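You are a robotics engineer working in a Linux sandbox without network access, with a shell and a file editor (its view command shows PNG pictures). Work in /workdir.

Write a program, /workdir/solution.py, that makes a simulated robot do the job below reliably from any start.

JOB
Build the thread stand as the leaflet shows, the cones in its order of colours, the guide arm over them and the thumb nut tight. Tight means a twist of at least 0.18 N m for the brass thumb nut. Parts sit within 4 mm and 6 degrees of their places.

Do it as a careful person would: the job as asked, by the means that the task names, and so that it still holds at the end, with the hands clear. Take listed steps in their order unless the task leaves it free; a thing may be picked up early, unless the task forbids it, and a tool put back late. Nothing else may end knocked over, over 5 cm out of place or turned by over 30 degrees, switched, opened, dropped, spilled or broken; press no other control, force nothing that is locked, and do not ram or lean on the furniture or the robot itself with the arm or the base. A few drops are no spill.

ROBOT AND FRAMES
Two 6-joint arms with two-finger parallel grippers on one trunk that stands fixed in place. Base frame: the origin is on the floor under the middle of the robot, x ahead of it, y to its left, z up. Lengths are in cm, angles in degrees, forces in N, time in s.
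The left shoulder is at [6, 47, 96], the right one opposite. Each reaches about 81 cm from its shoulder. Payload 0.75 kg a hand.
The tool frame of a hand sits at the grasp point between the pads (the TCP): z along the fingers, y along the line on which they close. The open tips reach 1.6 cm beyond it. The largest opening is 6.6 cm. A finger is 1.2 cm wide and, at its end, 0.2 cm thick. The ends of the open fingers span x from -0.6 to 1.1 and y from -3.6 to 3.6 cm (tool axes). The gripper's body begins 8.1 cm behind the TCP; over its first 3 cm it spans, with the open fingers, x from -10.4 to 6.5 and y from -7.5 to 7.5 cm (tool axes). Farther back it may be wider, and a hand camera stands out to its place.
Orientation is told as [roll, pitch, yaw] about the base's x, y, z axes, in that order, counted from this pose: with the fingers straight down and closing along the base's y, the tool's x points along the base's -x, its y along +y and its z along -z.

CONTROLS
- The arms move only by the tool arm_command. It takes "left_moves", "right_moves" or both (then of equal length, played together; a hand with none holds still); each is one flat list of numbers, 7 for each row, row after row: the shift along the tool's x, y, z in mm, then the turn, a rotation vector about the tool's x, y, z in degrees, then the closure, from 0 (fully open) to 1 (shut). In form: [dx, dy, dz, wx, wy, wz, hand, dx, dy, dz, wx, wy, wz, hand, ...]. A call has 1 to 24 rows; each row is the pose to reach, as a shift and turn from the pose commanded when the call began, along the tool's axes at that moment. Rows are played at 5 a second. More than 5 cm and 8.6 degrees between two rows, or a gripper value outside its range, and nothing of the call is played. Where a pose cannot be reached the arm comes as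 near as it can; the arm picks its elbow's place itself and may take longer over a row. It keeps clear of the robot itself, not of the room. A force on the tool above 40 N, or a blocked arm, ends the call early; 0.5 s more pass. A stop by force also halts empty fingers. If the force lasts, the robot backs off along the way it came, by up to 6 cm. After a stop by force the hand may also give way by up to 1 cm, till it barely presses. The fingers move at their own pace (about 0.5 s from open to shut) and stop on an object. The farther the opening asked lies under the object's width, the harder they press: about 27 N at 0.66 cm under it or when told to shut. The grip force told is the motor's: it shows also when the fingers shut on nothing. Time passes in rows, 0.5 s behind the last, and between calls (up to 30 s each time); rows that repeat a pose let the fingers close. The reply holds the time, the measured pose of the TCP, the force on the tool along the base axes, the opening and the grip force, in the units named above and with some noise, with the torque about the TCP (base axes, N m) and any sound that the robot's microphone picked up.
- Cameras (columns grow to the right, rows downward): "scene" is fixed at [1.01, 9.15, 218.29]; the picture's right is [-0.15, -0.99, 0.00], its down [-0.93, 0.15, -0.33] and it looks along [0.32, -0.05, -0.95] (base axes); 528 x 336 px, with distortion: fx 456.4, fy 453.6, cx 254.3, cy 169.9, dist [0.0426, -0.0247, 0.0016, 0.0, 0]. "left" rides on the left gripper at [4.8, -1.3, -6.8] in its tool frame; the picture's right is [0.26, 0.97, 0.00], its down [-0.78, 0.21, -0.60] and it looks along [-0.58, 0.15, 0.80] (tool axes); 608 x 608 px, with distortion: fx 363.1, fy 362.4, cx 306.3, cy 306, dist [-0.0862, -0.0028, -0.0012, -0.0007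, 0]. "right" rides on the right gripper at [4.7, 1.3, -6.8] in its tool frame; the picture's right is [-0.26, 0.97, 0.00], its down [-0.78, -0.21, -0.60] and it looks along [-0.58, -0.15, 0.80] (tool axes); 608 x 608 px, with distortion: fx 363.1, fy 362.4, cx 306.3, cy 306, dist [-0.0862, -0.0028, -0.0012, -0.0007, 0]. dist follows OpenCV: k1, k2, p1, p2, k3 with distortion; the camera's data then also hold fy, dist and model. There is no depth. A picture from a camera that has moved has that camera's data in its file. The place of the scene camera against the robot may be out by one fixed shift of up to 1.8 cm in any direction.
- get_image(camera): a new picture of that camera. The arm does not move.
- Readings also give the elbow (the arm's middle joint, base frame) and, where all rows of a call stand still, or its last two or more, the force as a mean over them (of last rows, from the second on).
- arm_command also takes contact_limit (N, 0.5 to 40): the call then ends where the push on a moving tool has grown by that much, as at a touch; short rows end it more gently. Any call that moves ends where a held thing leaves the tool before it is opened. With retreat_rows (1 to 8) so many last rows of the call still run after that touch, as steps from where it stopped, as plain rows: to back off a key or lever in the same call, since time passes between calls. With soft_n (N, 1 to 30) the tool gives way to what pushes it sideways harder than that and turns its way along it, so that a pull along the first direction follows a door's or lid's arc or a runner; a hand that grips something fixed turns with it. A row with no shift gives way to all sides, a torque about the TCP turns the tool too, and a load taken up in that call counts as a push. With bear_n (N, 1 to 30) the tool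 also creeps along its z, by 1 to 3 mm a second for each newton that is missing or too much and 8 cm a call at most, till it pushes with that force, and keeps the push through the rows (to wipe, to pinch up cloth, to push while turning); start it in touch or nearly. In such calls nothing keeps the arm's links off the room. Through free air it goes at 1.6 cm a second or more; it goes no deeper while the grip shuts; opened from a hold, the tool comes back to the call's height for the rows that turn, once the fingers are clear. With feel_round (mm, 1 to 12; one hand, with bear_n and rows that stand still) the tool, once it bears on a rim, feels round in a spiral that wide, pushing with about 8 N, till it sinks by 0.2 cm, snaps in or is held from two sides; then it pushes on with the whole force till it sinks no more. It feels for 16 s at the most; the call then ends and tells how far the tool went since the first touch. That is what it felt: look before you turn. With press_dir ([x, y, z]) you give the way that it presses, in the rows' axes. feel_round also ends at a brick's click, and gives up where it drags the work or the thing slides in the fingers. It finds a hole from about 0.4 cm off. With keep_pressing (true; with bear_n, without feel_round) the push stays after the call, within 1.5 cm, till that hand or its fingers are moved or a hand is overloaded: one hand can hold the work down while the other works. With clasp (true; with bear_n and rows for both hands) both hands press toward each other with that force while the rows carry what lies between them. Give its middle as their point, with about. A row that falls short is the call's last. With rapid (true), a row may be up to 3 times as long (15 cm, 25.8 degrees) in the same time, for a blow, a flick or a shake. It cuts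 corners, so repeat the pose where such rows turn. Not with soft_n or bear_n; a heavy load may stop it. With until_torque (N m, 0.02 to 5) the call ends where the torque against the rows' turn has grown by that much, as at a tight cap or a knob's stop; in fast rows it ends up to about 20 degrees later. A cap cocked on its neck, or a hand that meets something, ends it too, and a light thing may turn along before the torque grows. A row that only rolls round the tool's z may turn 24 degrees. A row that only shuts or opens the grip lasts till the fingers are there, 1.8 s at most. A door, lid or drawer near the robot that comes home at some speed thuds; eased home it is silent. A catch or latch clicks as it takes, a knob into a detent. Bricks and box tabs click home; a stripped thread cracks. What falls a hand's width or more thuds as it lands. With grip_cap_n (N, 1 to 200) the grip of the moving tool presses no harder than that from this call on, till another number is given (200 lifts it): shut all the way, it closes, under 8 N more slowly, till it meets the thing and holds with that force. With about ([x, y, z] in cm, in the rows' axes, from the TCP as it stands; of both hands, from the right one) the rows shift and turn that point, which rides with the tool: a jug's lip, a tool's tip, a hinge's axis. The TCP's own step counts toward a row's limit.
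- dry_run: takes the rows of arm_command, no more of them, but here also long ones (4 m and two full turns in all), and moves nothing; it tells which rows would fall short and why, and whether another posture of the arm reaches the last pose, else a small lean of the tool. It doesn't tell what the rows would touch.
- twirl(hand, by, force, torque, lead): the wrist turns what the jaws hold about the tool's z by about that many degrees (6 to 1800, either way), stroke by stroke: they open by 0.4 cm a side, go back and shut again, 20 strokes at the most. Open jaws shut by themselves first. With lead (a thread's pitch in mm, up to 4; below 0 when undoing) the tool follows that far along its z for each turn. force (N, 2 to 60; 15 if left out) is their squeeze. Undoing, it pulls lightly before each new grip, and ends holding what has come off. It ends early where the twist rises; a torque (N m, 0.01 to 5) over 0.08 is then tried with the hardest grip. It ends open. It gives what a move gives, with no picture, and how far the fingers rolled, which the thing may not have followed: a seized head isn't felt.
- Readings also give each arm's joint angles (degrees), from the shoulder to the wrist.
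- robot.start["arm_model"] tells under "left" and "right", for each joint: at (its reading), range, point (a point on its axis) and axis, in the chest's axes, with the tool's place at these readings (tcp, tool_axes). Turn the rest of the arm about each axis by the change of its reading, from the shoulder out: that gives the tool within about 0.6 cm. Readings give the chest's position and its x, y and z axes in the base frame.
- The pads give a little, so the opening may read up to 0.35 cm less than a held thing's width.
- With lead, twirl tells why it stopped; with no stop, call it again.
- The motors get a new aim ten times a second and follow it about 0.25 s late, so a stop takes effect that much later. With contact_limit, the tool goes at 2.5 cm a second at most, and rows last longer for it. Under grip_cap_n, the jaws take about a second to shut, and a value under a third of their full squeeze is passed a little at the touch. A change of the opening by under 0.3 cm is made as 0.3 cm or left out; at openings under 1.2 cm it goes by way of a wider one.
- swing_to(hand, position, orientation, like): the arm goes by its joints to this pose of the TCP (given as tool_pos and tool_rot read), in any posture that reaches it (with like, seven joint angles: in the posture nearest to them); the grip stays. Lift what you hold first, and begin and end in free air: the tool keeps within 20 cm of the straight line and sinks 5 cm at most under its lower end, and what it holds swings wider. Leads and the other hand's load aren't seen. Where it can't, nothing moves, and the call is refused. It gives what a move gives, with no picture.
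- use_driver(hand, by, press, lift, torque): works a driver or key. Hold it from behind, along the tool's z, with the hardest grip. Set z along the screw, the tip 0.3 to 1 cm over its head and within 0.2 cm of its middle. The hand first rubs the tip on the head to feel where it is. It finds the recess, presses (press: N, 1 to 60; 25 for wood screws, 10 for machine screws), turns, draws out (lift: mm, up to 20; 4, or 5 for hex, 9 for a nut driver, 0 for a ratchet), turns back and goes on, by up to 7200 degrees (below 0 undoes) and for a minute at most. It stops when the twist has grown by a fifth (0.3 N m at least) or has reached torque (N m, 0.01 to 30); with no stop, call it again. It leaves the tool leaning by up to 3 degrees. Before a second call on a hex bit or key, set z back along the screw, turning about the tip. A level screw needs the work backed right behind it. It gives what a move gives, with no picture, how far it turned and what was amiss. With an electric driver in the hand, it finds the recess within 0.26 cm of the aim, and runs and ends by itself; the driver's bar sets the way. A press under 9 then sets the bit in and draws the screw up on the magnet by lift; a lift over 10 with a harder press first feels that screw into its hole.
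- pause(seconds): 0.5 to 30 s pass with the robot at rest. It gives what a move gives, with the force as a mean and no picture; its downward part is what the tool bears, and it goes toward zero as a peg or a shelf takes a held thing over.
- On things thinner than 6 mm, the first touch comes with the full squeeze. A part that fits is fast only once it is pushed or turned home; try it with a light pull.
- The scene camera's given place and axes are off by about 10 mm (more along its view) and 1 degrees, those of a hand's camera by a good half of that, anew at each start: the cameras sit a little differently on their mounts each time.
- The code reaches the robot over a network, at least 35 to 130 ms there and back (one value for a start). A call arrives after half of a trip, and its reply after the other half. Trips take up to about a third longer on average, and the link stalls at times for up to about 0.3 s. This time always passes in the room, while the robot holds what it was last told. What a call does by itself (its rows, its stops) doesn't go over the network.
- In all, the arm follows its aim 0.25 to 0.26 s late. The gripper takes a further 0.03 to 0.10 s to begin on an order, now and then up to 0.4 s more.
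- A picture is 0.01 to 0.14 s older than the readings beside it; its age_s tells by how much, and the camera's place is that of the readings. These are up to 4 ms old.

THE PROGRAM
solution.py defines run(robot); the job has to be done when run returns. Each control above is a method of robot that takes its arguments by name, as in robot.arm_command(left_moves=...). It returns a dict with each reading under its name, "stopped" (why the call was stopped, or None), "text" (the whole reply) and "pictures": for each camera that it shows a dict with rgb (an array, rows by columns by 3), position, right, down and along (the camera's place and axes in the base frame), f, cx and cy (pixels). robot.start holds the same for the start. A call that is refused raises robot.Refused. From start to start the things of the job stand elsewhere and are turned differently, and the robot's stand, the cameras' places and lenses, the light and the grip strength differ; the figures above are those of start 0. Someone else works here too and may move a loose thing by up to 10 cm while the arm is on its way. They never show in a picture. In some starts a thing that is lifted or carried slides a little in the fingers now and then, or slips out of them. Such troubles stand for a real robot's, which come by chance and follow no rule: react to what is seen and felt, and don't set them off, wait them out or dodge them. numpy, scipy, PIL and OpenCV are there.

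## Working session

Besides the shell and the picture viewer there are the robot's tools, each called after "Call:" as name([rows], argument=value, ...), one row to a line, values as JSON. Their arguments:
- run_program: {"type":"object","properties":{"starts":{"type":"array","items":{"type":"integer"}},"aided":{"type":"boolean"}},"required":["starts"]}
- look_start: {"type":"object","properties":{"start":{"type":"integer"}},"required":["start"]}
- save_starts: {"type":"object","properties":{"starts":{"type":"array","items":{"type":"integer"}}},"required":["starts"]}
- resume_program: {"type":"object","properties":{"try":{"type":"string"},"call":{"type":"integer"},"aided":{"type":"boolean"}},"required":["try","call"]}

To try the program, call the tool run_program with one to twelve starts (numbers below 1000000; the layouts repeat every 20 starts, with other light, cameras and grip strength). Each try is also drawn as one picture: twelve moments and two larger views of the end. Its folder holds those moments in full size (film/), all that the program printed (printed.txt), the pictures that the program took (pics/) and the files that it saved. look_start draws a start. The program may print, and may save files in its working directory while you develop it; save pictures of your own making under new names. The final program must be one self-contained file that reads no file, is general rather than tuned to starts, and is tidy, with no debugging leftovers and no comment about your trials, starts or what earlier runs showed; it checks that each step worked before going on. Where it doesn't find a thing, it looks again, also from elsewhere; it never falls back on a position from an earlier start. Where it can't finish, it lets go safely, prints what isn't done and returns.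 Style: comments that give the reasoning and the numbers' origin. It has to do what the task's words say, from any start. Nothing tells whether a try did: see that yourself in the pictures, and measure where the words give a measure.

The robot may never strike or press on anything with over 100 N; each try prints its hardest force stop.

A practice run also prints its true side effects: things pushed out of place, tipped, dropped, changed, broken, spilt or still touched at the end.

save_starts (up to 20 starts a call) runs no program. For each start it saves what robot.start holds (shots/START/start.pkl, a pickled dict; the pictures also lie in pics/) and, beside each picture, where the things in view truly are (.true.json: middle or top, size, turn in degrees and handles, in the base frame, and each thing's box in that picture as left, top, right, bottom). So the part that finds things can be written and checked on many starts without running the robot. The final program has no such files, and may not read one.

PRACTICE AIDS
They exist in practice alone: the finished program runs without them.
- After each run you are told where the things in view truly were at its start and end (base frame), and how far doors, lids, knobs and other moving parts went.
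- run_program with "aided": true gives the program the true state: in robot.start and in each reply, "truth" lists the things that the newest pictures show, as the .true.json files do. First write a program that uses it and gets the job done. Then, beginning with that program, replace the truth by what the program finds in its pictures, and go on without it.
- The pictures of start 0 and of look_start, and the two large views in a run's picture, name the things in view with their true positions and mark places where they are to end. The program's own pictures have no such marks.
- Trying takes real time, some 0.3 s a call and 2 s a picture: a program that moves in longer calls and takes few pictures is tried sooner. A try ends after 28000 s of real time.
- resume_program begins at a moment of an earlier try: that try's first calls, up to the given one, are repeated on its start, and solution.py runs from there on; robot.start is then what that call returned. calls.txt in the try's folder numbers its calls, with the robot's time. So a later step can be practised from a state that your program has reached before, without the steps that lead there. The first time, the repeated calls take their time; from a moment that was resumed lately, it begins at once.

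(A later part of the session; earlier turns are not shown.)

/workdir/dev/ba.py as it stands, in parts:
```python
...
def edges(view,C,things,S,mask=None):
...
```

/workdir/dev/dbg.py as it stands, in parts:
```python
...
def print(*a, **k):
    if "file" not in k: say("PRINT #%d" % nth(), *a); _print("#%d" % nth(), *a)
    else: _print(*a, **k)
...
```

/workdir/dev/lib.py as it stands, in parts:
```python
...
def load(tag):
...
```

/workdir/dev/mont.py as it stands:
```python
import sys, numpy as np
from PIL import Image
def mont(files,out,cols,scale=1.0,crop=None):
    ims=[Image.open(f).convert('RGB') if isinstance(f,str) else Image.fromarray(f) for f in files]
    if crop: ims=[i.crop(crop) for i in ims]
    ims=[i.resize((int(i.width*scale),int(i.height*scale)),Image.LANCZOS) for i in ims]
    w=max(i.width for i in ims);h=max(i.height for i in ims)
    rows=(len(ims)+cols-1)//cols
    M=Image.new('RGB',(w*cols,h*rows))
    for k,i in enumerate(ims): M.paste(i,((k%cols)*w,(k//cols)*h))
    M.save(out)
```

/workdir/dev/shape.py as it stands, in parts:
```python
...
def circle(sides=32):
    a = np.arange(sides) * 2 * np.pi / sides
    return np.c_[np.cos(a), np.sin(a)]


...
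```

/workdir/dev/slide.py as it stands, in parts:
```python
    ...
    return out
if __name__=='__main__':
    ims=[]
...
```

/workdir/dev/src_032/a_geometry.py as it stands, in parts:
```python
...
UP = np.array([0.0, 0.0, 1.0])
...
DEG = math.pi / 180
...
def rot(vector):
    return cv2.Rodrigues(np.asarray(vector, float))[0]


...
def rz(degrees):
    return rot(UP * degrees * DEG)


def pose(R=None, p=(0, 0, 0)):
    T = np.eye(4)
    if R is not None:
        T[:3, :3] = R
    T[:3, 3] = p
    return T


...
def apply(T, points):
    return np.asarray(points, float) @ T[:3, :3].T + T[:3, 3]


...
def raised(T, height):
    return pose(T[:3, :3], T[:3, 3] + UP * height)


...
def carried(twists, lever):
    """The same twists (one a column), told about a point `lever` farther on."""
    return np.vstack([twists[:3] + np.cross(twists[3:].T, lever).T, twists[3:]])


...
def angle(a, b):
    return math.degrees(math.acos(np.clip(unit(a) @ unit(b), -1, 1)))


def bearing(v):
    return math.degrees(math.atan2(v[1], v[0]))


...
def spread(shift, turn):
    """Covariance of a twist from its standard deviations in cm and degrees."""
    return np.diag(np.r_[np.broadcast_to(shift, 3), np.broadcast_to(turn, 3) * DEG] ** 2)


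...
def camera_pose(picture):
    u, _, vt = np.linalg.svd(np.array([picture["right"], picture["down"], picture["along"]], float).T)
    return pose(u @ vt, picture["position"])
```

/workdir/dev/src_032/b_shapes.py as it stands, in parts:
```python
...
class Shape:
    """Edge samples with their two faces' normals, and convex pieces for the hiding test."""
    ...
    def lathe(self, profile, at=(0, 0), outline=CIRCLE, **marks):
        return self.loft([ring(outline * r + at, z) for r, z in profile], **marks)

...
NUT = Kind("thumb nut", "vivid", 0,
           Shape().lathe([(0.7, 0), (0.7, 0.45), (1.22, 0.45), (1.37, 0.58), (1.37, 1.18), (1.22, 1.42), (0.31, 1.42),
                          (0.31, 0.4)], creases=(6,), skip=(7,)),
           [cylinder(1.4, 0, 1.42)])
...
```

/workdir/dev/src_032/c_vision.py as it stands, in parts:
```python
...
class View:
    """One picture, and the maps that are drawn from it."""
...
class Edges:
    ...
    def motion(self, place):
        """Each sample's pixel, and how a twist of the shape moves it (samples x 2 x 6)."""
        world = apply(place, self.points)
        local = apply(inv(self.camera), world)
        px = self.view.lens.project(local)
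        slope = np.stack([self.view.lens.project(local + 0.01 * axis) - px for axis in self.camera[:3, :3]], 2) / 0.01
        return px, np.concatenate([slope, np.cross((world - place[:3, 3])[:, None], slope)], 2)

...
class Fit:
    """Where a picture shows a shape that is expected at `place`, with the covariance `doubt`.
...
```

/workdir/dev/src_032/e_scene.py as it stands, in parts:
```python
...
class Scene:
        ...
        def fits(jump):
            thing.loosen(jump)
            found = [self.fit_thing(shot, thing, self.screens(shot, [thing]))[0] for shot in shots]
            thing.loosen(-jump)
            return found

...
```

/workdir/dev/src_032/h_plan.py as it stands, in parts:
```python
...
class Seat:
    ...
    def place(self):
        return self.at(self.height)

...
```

View /workdir/v/a.png

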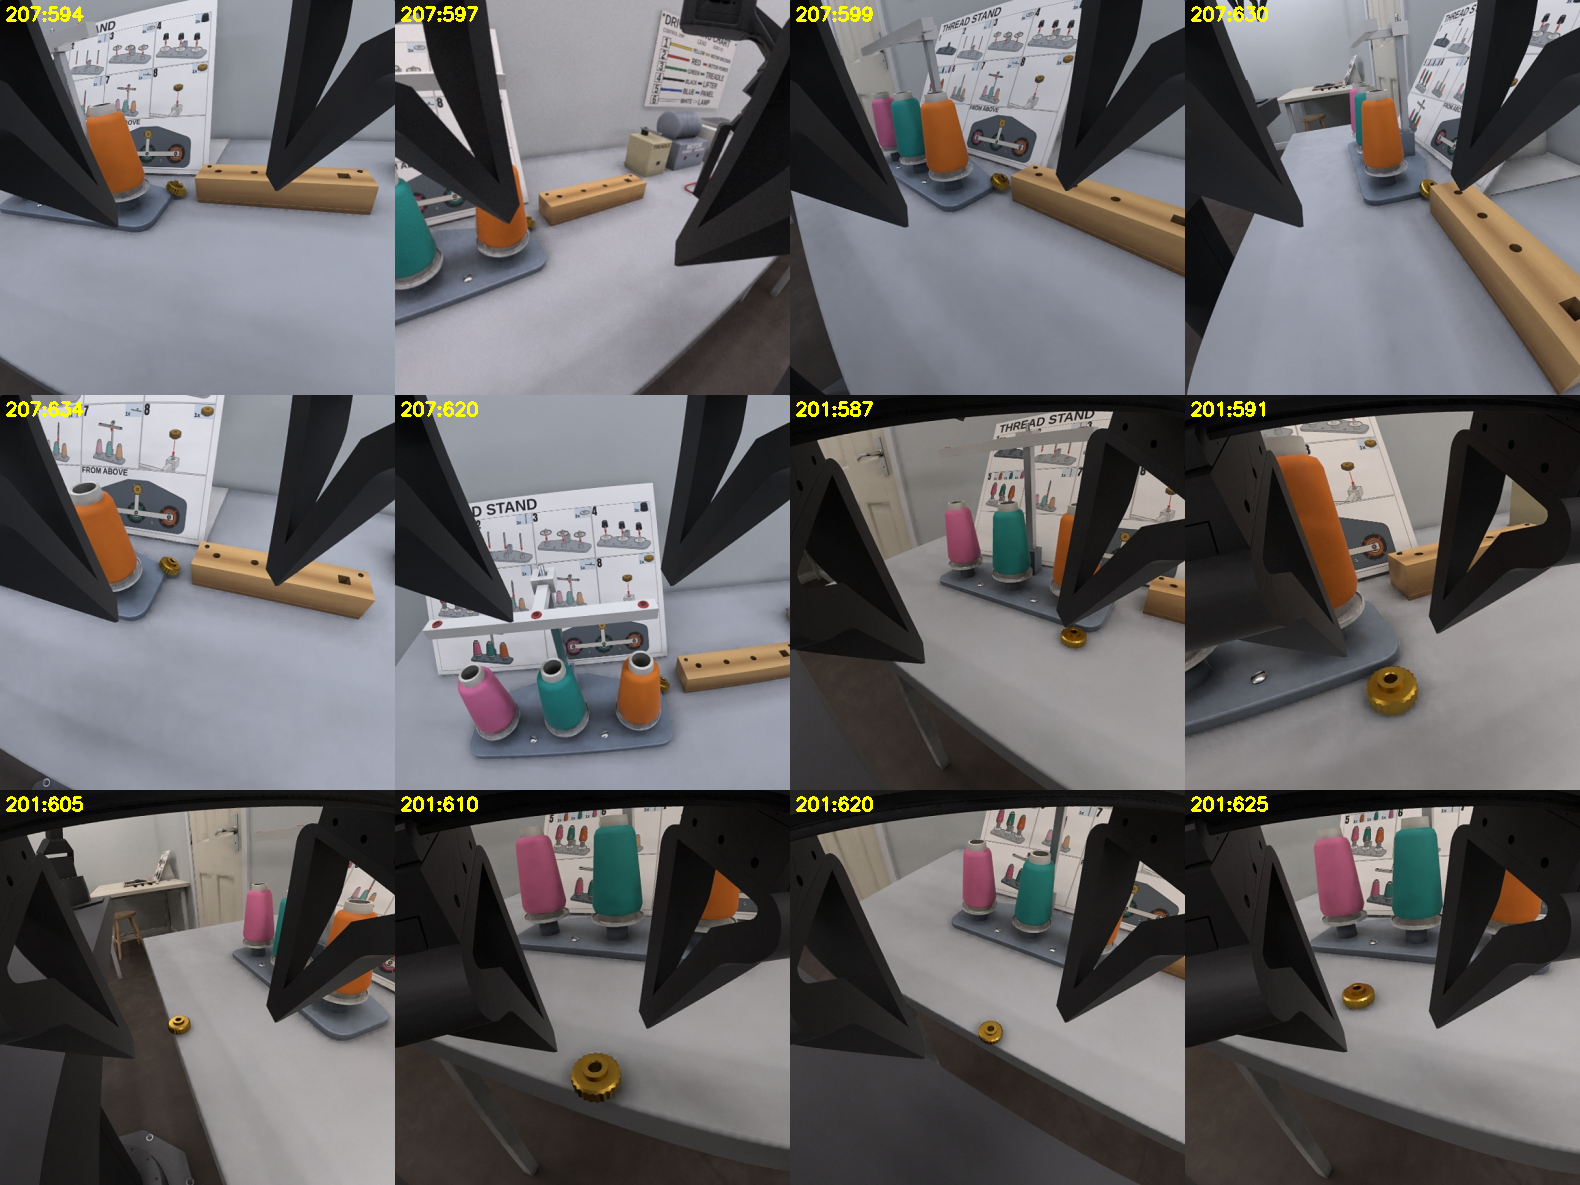

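```bash
cd /workdir/dev; cat > rests.py <<'EOF'
from lib import *
def pic(run,n):
    f=glob.glob(f'/workdir/runs/{run}/pics/{n:03d}_*.png')[0]; j=json.load(open(f[:-3]+'json')); j['rgb']=np.array(Image.open(f).convert('RGB')); return j
def resting(kind,lean):
    R=rot([0,lean*DEG,0]); return pose(R,-np.r_[(R@kind.shape.centre)[:2],(kind.shape.points@R.T)[:,2].min()])
def blob(view):
    hsv=cv2.cvtColor(view.rgb.astype(np.uint8),cv2.COLOR_RGB2HSV)
    m=((hsv[...,0]>17)&(hsv[...,0]<27)&(hsv[...,1]>190)&(hsv[...,2]>35)).astype(np.uint8)
    m=cv2.morphologyEx(m,cv2.MORPH_CLOSE,np.ones((5,5))); m=cv2.morphologyEx(m,cv2.MORPH_OPEN,np.ones((3,3)))
    n,l,s,c=cv2.connectedComponentsWithStats(m); k=1+s[1:,4].argmax(); return c[k]
def setup(run,n):
    p=pic(run,n); view=View(p); cam=raised(camera_pose(p),-74)
    c=view.rgb[60:250].reshape(-1,3); c=c[(c.min(1)>.75*c.max(1))&(c.min(1)>60)]; view.bench_colour=np.median(c,0)
    px=blob(view); ray=cam[:3,:3]@np.r_[cv2.undistortPoints(px.reshape(1,1,2),np.array([[view.lens.f[0],0,view.lens.c[0]],[0,view.lens.f[1],view.lens.c[1]],[0,0,1]]),view.lens.dist).ravel(),1]
    return view,cam,cam[:3,3]+ray*(1.0-cam[2,3])/ray[2]
CASES=[('032_start201',n,180) for n in (587,591,593,595,605,610,620,625,629)]+[('032_start202',n,90) for n in (617,626,629,632,638,644,657)]+[('032_start202',n,0) for n in (598,600,605)]+[('032_start201',n,0) for n in (574,579)]+[('032_start207',n,0) for n in (579,586)]+[('032_start207',n,60) for n in (594,599,634)]
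def nutshape(prof,**k): return Shape().lathe(prof,**k)
SHAPES={'old':NUT.shape,'new':nutshape([(0.4,0),(0.7, 0), (0.7, 0.45), (1.22, 0.45), (1.37, 0.58), (1.37, 1.18), (1.22, 1.42), (0.31, 1.42),(0.31, 0.4)], creases=(0,1,7), skip=(8,))}
if __name__=='__main__':
    ims=[]
    for run,n,true in CASES:
        view,cam,at=setup(run,n); t0=time.process_time()
        shape=SHAPES[sys.argv[1]]; rng=np.random.default_rng(0); fits=[]
        for lean in (0,45,90,135,180):
            for yaw in range(0,360,45) if lean%180 else (0,):
                P=pose(rz(yaw),[*at[:2],0])@resting(NUT,lean); P[:2,3]+=(at-cam[:3,3])[:2]/(at-cam[:3,3])[2]*(apply(P,shape.centre)[2]-1)
                lever=carried(np.eye(6),-P[:3,:3]@shape.centre)
                f=Fit(view,cam,shape,'vivid',P,lever@spread([.7,.7,.5],[12,12,12])@lever.T,[],rng)
                if f.support: fits.append((f.evidence,lean,yaw,f))
        fits.sort(key=lambda f:-f[0]); b=fits[0][3]
        other=next(f for f in fits if angle(f[3].place[:3,2],b.place[:3,2])>30)
        print(run[-3:],n,'d%.0f'%np.linalg.norm(at-cam[:3,3]),'true',true,'best lean %.0f aim %.0f ev %.1f sup %.2f con %.2f'%(angle(b.place[:3,2],UP),bearing(b.place[:3,2]),b.evidence,b.support,b.contrast),'| next lean %.0f (%.0f off) ev %.1f sup %.2f'%(angle(other[3].place[:3,2],UP),angle(other[3].place[:3,2],b.place[:3,2]),other[0],other[3].support),'%.1fs'%(time.process_time()-t0))
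        c=b.edges.motion(b.place)[0].mean(0); h=int(np.ptp(b.edges.px,axis=0).max()*.75); S=200/(2*h)
        M=np.array([[-S,0,100+S*c[0]],[0,-S,100+S*c[1]]]); im=cv2.warpAffine(view.rgb.astype(np.uint8),M,(200,200),flags=cv2.INTER_CUBIC)
        for p,s in zip(b.edges.motion(b.place)[0],b.edges.support): cv2.circle(im,tuple(np.round((M@np.r_[p,1])*8).astype(int)),10,(0,255,0) if s>.4 else (255,0,0),-1,cv2.LINE_AA,3)
        cv2.putText(im,str(n),(3,14),0,.5,(0,255,255),1); ims.append(im[...,::-1])
    while len(ims)%7: ims.append(0*ims[0])
    cv2.imwrite('/workdir/v/a.png',np.vstack([np.hstack(ims[i:i+7]) for i in range(0,len(ims),7)]))
EOF
./py rests.py new
```

```text
201 587 d24 true 180 best lean 171 aim 165 ev 10.2 sup 0.63 con 0.89 | next lean 11 (175 off) ev 9.8 sup 0.72 1.8s
201 591 d11 true 180 best lean 178 aim 92 ev 23.9 sup 0.66 con 0.67 | next lean 19 (162 off) ev 15.1 sup 0.62 2.0s
201 593 d9 true 180 best lean 178 aim 120 ev 25.2 sup 0.68 con 0.94 | next lean 7 (175 off) ev 14.8 sup 0.63 1.7s
201 595 d8 true 180 best lean 177 aim 115 ev 22.0 sup 0.62 con 0.68 | next lean 18 (165 off) ev 14.2 sup 0.54 1.9s
201 605 d27 true 180 best lean 161 aim 79 ev 10.5 sup 0.64 con 0.44 | next lean 3 (159 off) ev 7.8 sup 0.70 1.3s
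201 610 d12 true 180 best lean 178 aim 122 ev 21.5 sup 0.63 con 0.57 | next lean 11 (170 off) ev 14.8 sup 0.66 1.5s
201 620 d25 true 180 best lean 163 aim 81 ev 11.3 sup 0.62 con 0.51 | next lean 80 (111 off) ev 8.7 sup 0.70 1.7s
201 625 d16 true 180 best lean 177 aim -171 ev 12.1 sup 0.64 con 0.48 | next lean 7 (175 off) ev 10.4 sup 0.66 1.7s
201 629 d12 true 180 best lean 177 aim 136 ev 22.1 sup 0.65 con 0.93 | next lean 12 (170 off) ev 15.4 sup 0.68 1.8s
202 617 d36 true 90 best lean 123 aim -25 ev 6.9 sup 0.59 con 0.94 | next lean 86 (76 off) ev 6.2 sup 0.67 1.1s
202 626 d12 true 90 best lean 90 aim -91 ev 20.7 sup 0.69 con 0.80 | next lean 82 (169 off) ev 13.7 sup 0.53 1.9s
202 629 d27 true 90 best lean 88 aim -94 ev 8.6 sup 0.66 con 0.99 | next lean 128 (126 off) ev 6.4 sup 0.48 1.3s
202 632 d37 true 90 best lean 84 aim -94 ev 6.6 sup 0.57 con 0.70 | next lean 115 (31 off) ev 5.5 sup 0.51 1.1s
202 638 d13 true 90 best lean 90 aim -92 ev 17.8 sup 0.64 con 0.73 | next lean 84 (174 off) ev 10.6 sup 0.48 1.9s
202 644 d26 true 90 best lean 132 aim 25 ev 10.2 sup 0.61 con 0.99 | next lean 102 (94 off) ev 8.8 sup 0.55 1.1s
202 657 d27 true 90 best lean 130 aim 51 ev 7.0 sup 0.49 con 0.99 | next lean 84 (137 off) ev 7.0 sup 0.64 1.1s
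202 598 d12 true 0 best lean 5 aim 174 ev 21.9 sup 0.73 con 1.00 | next lean 81 (77 off) ev 15.6 sup 0.59 1.5s
202 600 d10 true 0 best lean 4 aim 172 ev 22.5 sup 0.74 con 1.00 | next lean 99 (96 off) ev 16.6 sup 0.60 1.6s
202 605 d9 true 0 best lean 4 aim 170 ev 25.0 sup 0.73 con 0.96 | next lean 118 (115 off) ev 18.2 sup 0.61 1.6s
201 574 d12 true 0 best lean 3 aim -32 ev 18.6 sup 0.74 con 0.67 | next lean 174 (174 off) ev 11.7 sup 0.45 1.6s
201 579 d8 true 0 best lean 4 aim -12 ev 20.3 sup 0.73 con 0.97 | next lean 99 (101 off) ev 16.9 sup 0.64 1.5s
207 579 d13 true 0 best lean 2 aim 119 ev 19.9 sup 0.74 con 0.99 | next lean 95 (94 off) ev 15.7 sup 0.63 1.5s
207 586 d11 true 0 best lean 3 aim 139 ev 21.3 sup 0.69 con 0.90 | next lean 130 (127 off) ev 14.1 sup 0.54 1.6s
207 594 d33 true 60 best lean 143 aim 135 ev 6.6 sup 0.66 con 1.00 | next lean 49 (157 off) ev 5.5 sup 0.60 1.1s
207 599 d34 true 60 best lean 146 aim 110 ev 8.0 sup 0.65 con 0.96 | next lean 76 (96 off) ev 7.3 sup 0.62 1.0s
207 634 d31 true 60 best lean 147 aim 123 ev 9.6 sup 0.71 con 1.00 | next lean 88 (111 off) ev 7.5 sup 0.61 0.9s
```

View /workdir/v/a.png

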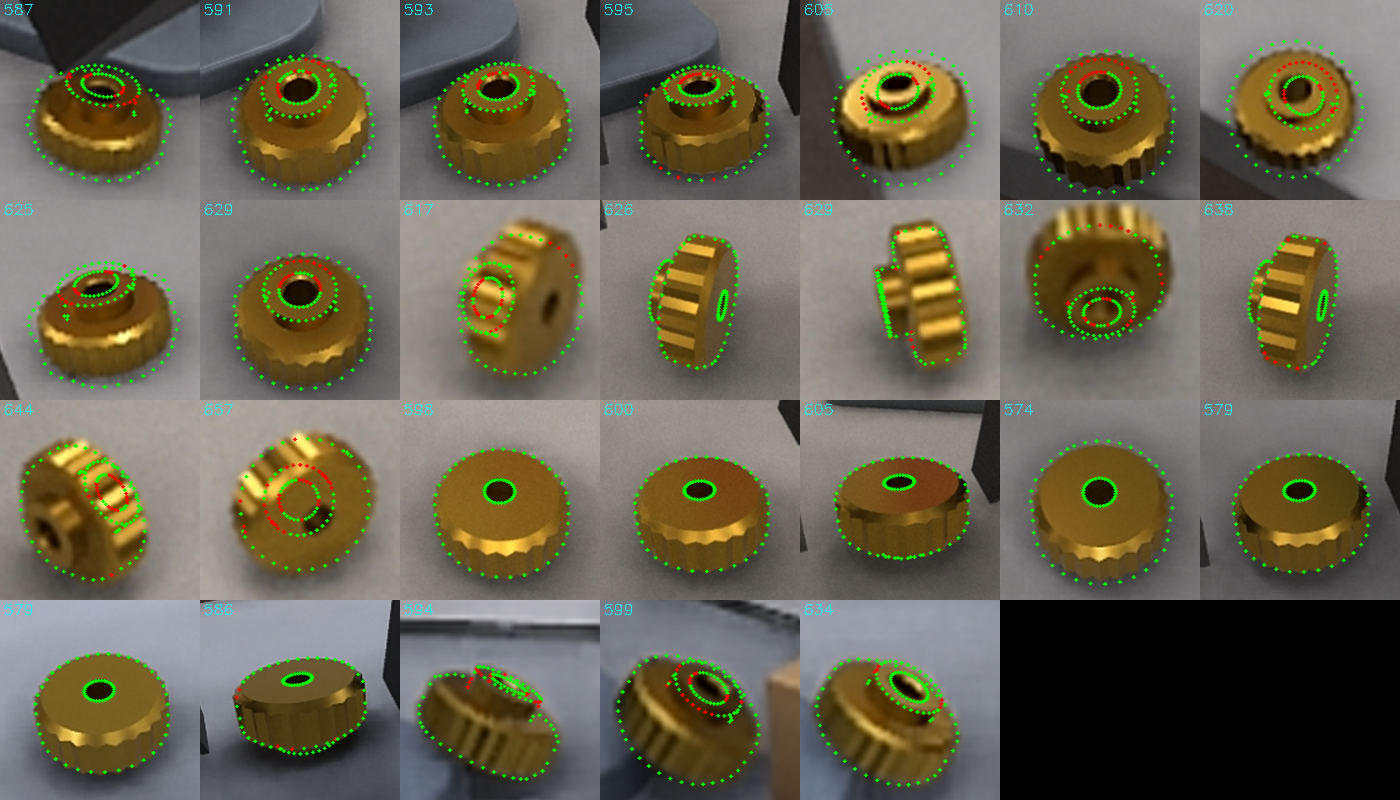

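```bash
cd /workdir; grep -n -B22 -A3 "slipped" runs/017_start51/dbg.txt | cut -c1-190 | head -50; echo; cat runs/032_start20[368]/printed.txt; grep -h "isn't where" runs/0{28,29,30,33}*/printed.txt | cut -c1-80
```

```text
111-   held #102 o45r+0.55/2/0.6 o46l+0.69/2/0.3 [ 0.19 -0.01  1.14] pitch -0.5 roll -0.1 sd [0.06 0.03 0.06]
112-   offset [ 0.01 -0.02  2.29] lean 0.1 yaw 0.0 entry 3.20 height 1.00
113-   #103 line r z10.1 miss [ 0.   -0.1  -0.16] [-0.14  0.05 -0.05] t192 F[4.0, 2.7, 9.3] M[-0.18, 0.21, 0.02] w0.66 g29
114-   held #105 o47r+0.57/3/0.6 o48l+0.71/2/0.4 [ 0.17 -0.01  1.17] pitch -0.1 roll -0.1 sd [0.06 0.04 0.06]
115-   offset [-0.03 -0.02  0.92] lean 0.4 yaw 0.0 entry 3.20 height 1.00
116-   #106 open r 2.3 t197 F[0.1, 1.1, -0.4] M[-0.03, -0.03, 0.0] w2.27 g0
117-   #107 line r z15.1 miss [-0.01  0.1   0.19] [0.08 0.17 0.04] t198 F[-0.8, -1.2, -5.2] M[0.16, -0.11, 0.02] w2.27 g0
118-    o49 r 
119-    o50 l 
120-   offset [-0.03 -0.04  0.95] lean 0.6 yaw -0.0 entry 3.20 height 1.00
121-   #110 swing l [ 57.  20. 114. -15.   6.  18.] miss [-0.03 -0.02 -0.38  0.94  0.25 -1.14]
122-   #110 open l 6.6 t203 F[4.9, -8.3, -2.8] M[0.18, 0.05, 0.02] w6.61 g0
123-TAKE #110 spin14 [ 50.09 -24.69   0.57] right tilt 0 heading 27 grip [0.  0.  8.2] cost 0.0 cpu 97
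124-   #111 swing r [26. 33. 76.  1. 72. -1.] miss [ 0.12  0.08 -0.18 -0.11 -0.03  0.03]
125-   #111 open r 2.3 t204 F[11.3, 5.8, -0.3] M[-0.14, 0.12, -0.02] w2.27 g0
126-    o51 r 
127-   #113 line r z12.4 miss [-0.16 -0.13 -0.05] [0.03 0.07 0.16] t206 F[3.3, 1.2, 3.7] M[-0.1, 0.2, 0.07] w2.27 g0
128-    o52 r 
129-   #115 line r z9.8 miss [-0.09 -0.01 -0.08] [0.03 0.16 0.28] t208 F[2.6, 2.0, 4.0] M[-0.08, 0.2, -0.02] w2.27 g0
130-    o53 r 
131-   #117 open r 0.0 t210 F[5.0, 3.4, 9.7] M[-0.11, 0.2, 0.01] w0.66 g29
132-STOPPED stopped in row 6 (right hand): the held thing left the tool; the commanded pose is now the measured one
133:TROUBLE in follow 118 Slipped the spindle slipped out of the right hand
134:PRINT #118 the spindle slipped out of the right hand
135-   #118 open l 6.6 t212 F[0.7, -1.5, 0.5] M[0.22, 0.08, 0.0] w6.61 g0
136-LOSE spin14 [ 50.06 -24.74   5.1 ]
137-   #119 open r 1.5 t214 F[1.8, 1.3, 0.7] M[-0.02, 0.06, -0.02] w1.50 g0

the guide arm slipped out of the right hand
the thumb nut holds a twist of 0.33 N m
the thread stand is built
the sleeve isn't where it was
no clear way for the right arm; trying again
the thumb nut holds a twist of 0.39 N m
the thread stand is built
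the dish isn't where it was
the thumb nut holds a twist of 0.28 N m
the thread stand is built
#220 the dish isn't where it was
#160 the dish isn't where it was
#235 the sleeve isn't where it was
```

```bash
cd /workdir; for r in runs/031_*; do echo $r; grep -E "^(DROP|LOSE|PRINT|END)" $r/dbg.txt | tail -7 | cut -c1-110 | uniq -f2; done; python - <<'EOF'
import glob,cv2,numpy as np
ims=[cv2.resize(cv2.imread(sorted(glob.glob(d+'/film/11_*.png'))[0]),(640,480)) for d in sorted(glob.glob('/workdir/runs/031_*'))]
cv2.imwrite('/workdir/v/a.png',np.vstack([np.hstack(ims[:3]),np.hstack(ims[3:])]))
EOF
```

```text
runs/031_start141
PRINT #150 the spindle isn't where it was
PRINT #204 giving up: too many tries have failed
PRINT #211 not done: spindle: 1 of 3 in place; dish: 0 of 3 in place; sleeve: 0 of 3 in place; cone: 0 of 3 in
END calls 211 pics 80 cpu 112 rss 214
runs/031_start144
PRINT #554 the mast isn't on its seat
PRINT #590 the mast isn't where it was
PRINT #663 giving up: too many tries have failed
PRINT #670 not done: mast: 0 of 1 in place; guide arm: 0 of 1 in place; thumb nut: 0 of 1 in place; the thumb 
END calls 670 pics 273 cpu 310 rss 226
runs/031_start145
PRINT #359 the sleeve isn't on its seat
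PRINT #531 no sleeve is to be found for the open seats
PRINT #602 giving up: too many tries have failed
PRINT #608 not done: sleeve: 2 of 3 in place; cone: 0 of 3 in place; mast: 0 of 1 in place; guide arm: 0 of 1 
END calls 608 pics 255 cpu 332 rss 231
runs/031_start147
LOSE mast17 [50.65 -4.65  5.36]
DROP #477 guid13 [50.83 -4.73 23.31]
PRINT #479 the guide arm slipped out of the right hand
LOSE guid13 [50.76 -4.7  22.92]
DROP #506 thum10 [50.68 -4.82 23.07]
PRINT #532 the thread stand is built
END calls 532 pics 200 cpu 242 rss 235
runs/031_start149
PRINT #332 the sleeve isn't where it was
PRINT #367 giving up: too many tries have failed
PRINT #374 not done: sleeve: 0 of 3 in place; cone: 0 of 3 in place; mast: 0 of 1 in place; guide arm: 0 of 1 
END calls 374 pics 147 cpu 208 rss 236
runs/031_start152
PRINT #549 the guide arm can't be made out in the right hand
LOSE guid13 [37.35  2.49  0.15]
DROP #625 thum11 [55.45  0.64 24.67]
PRINT #627 the thumb nut slipped out of the left hand
LOSE thum11 [55.43  0.66 24.76]
PRINT #638 the thread stand is built
END calls 638 pics 261 cpu 295 rss 235
```

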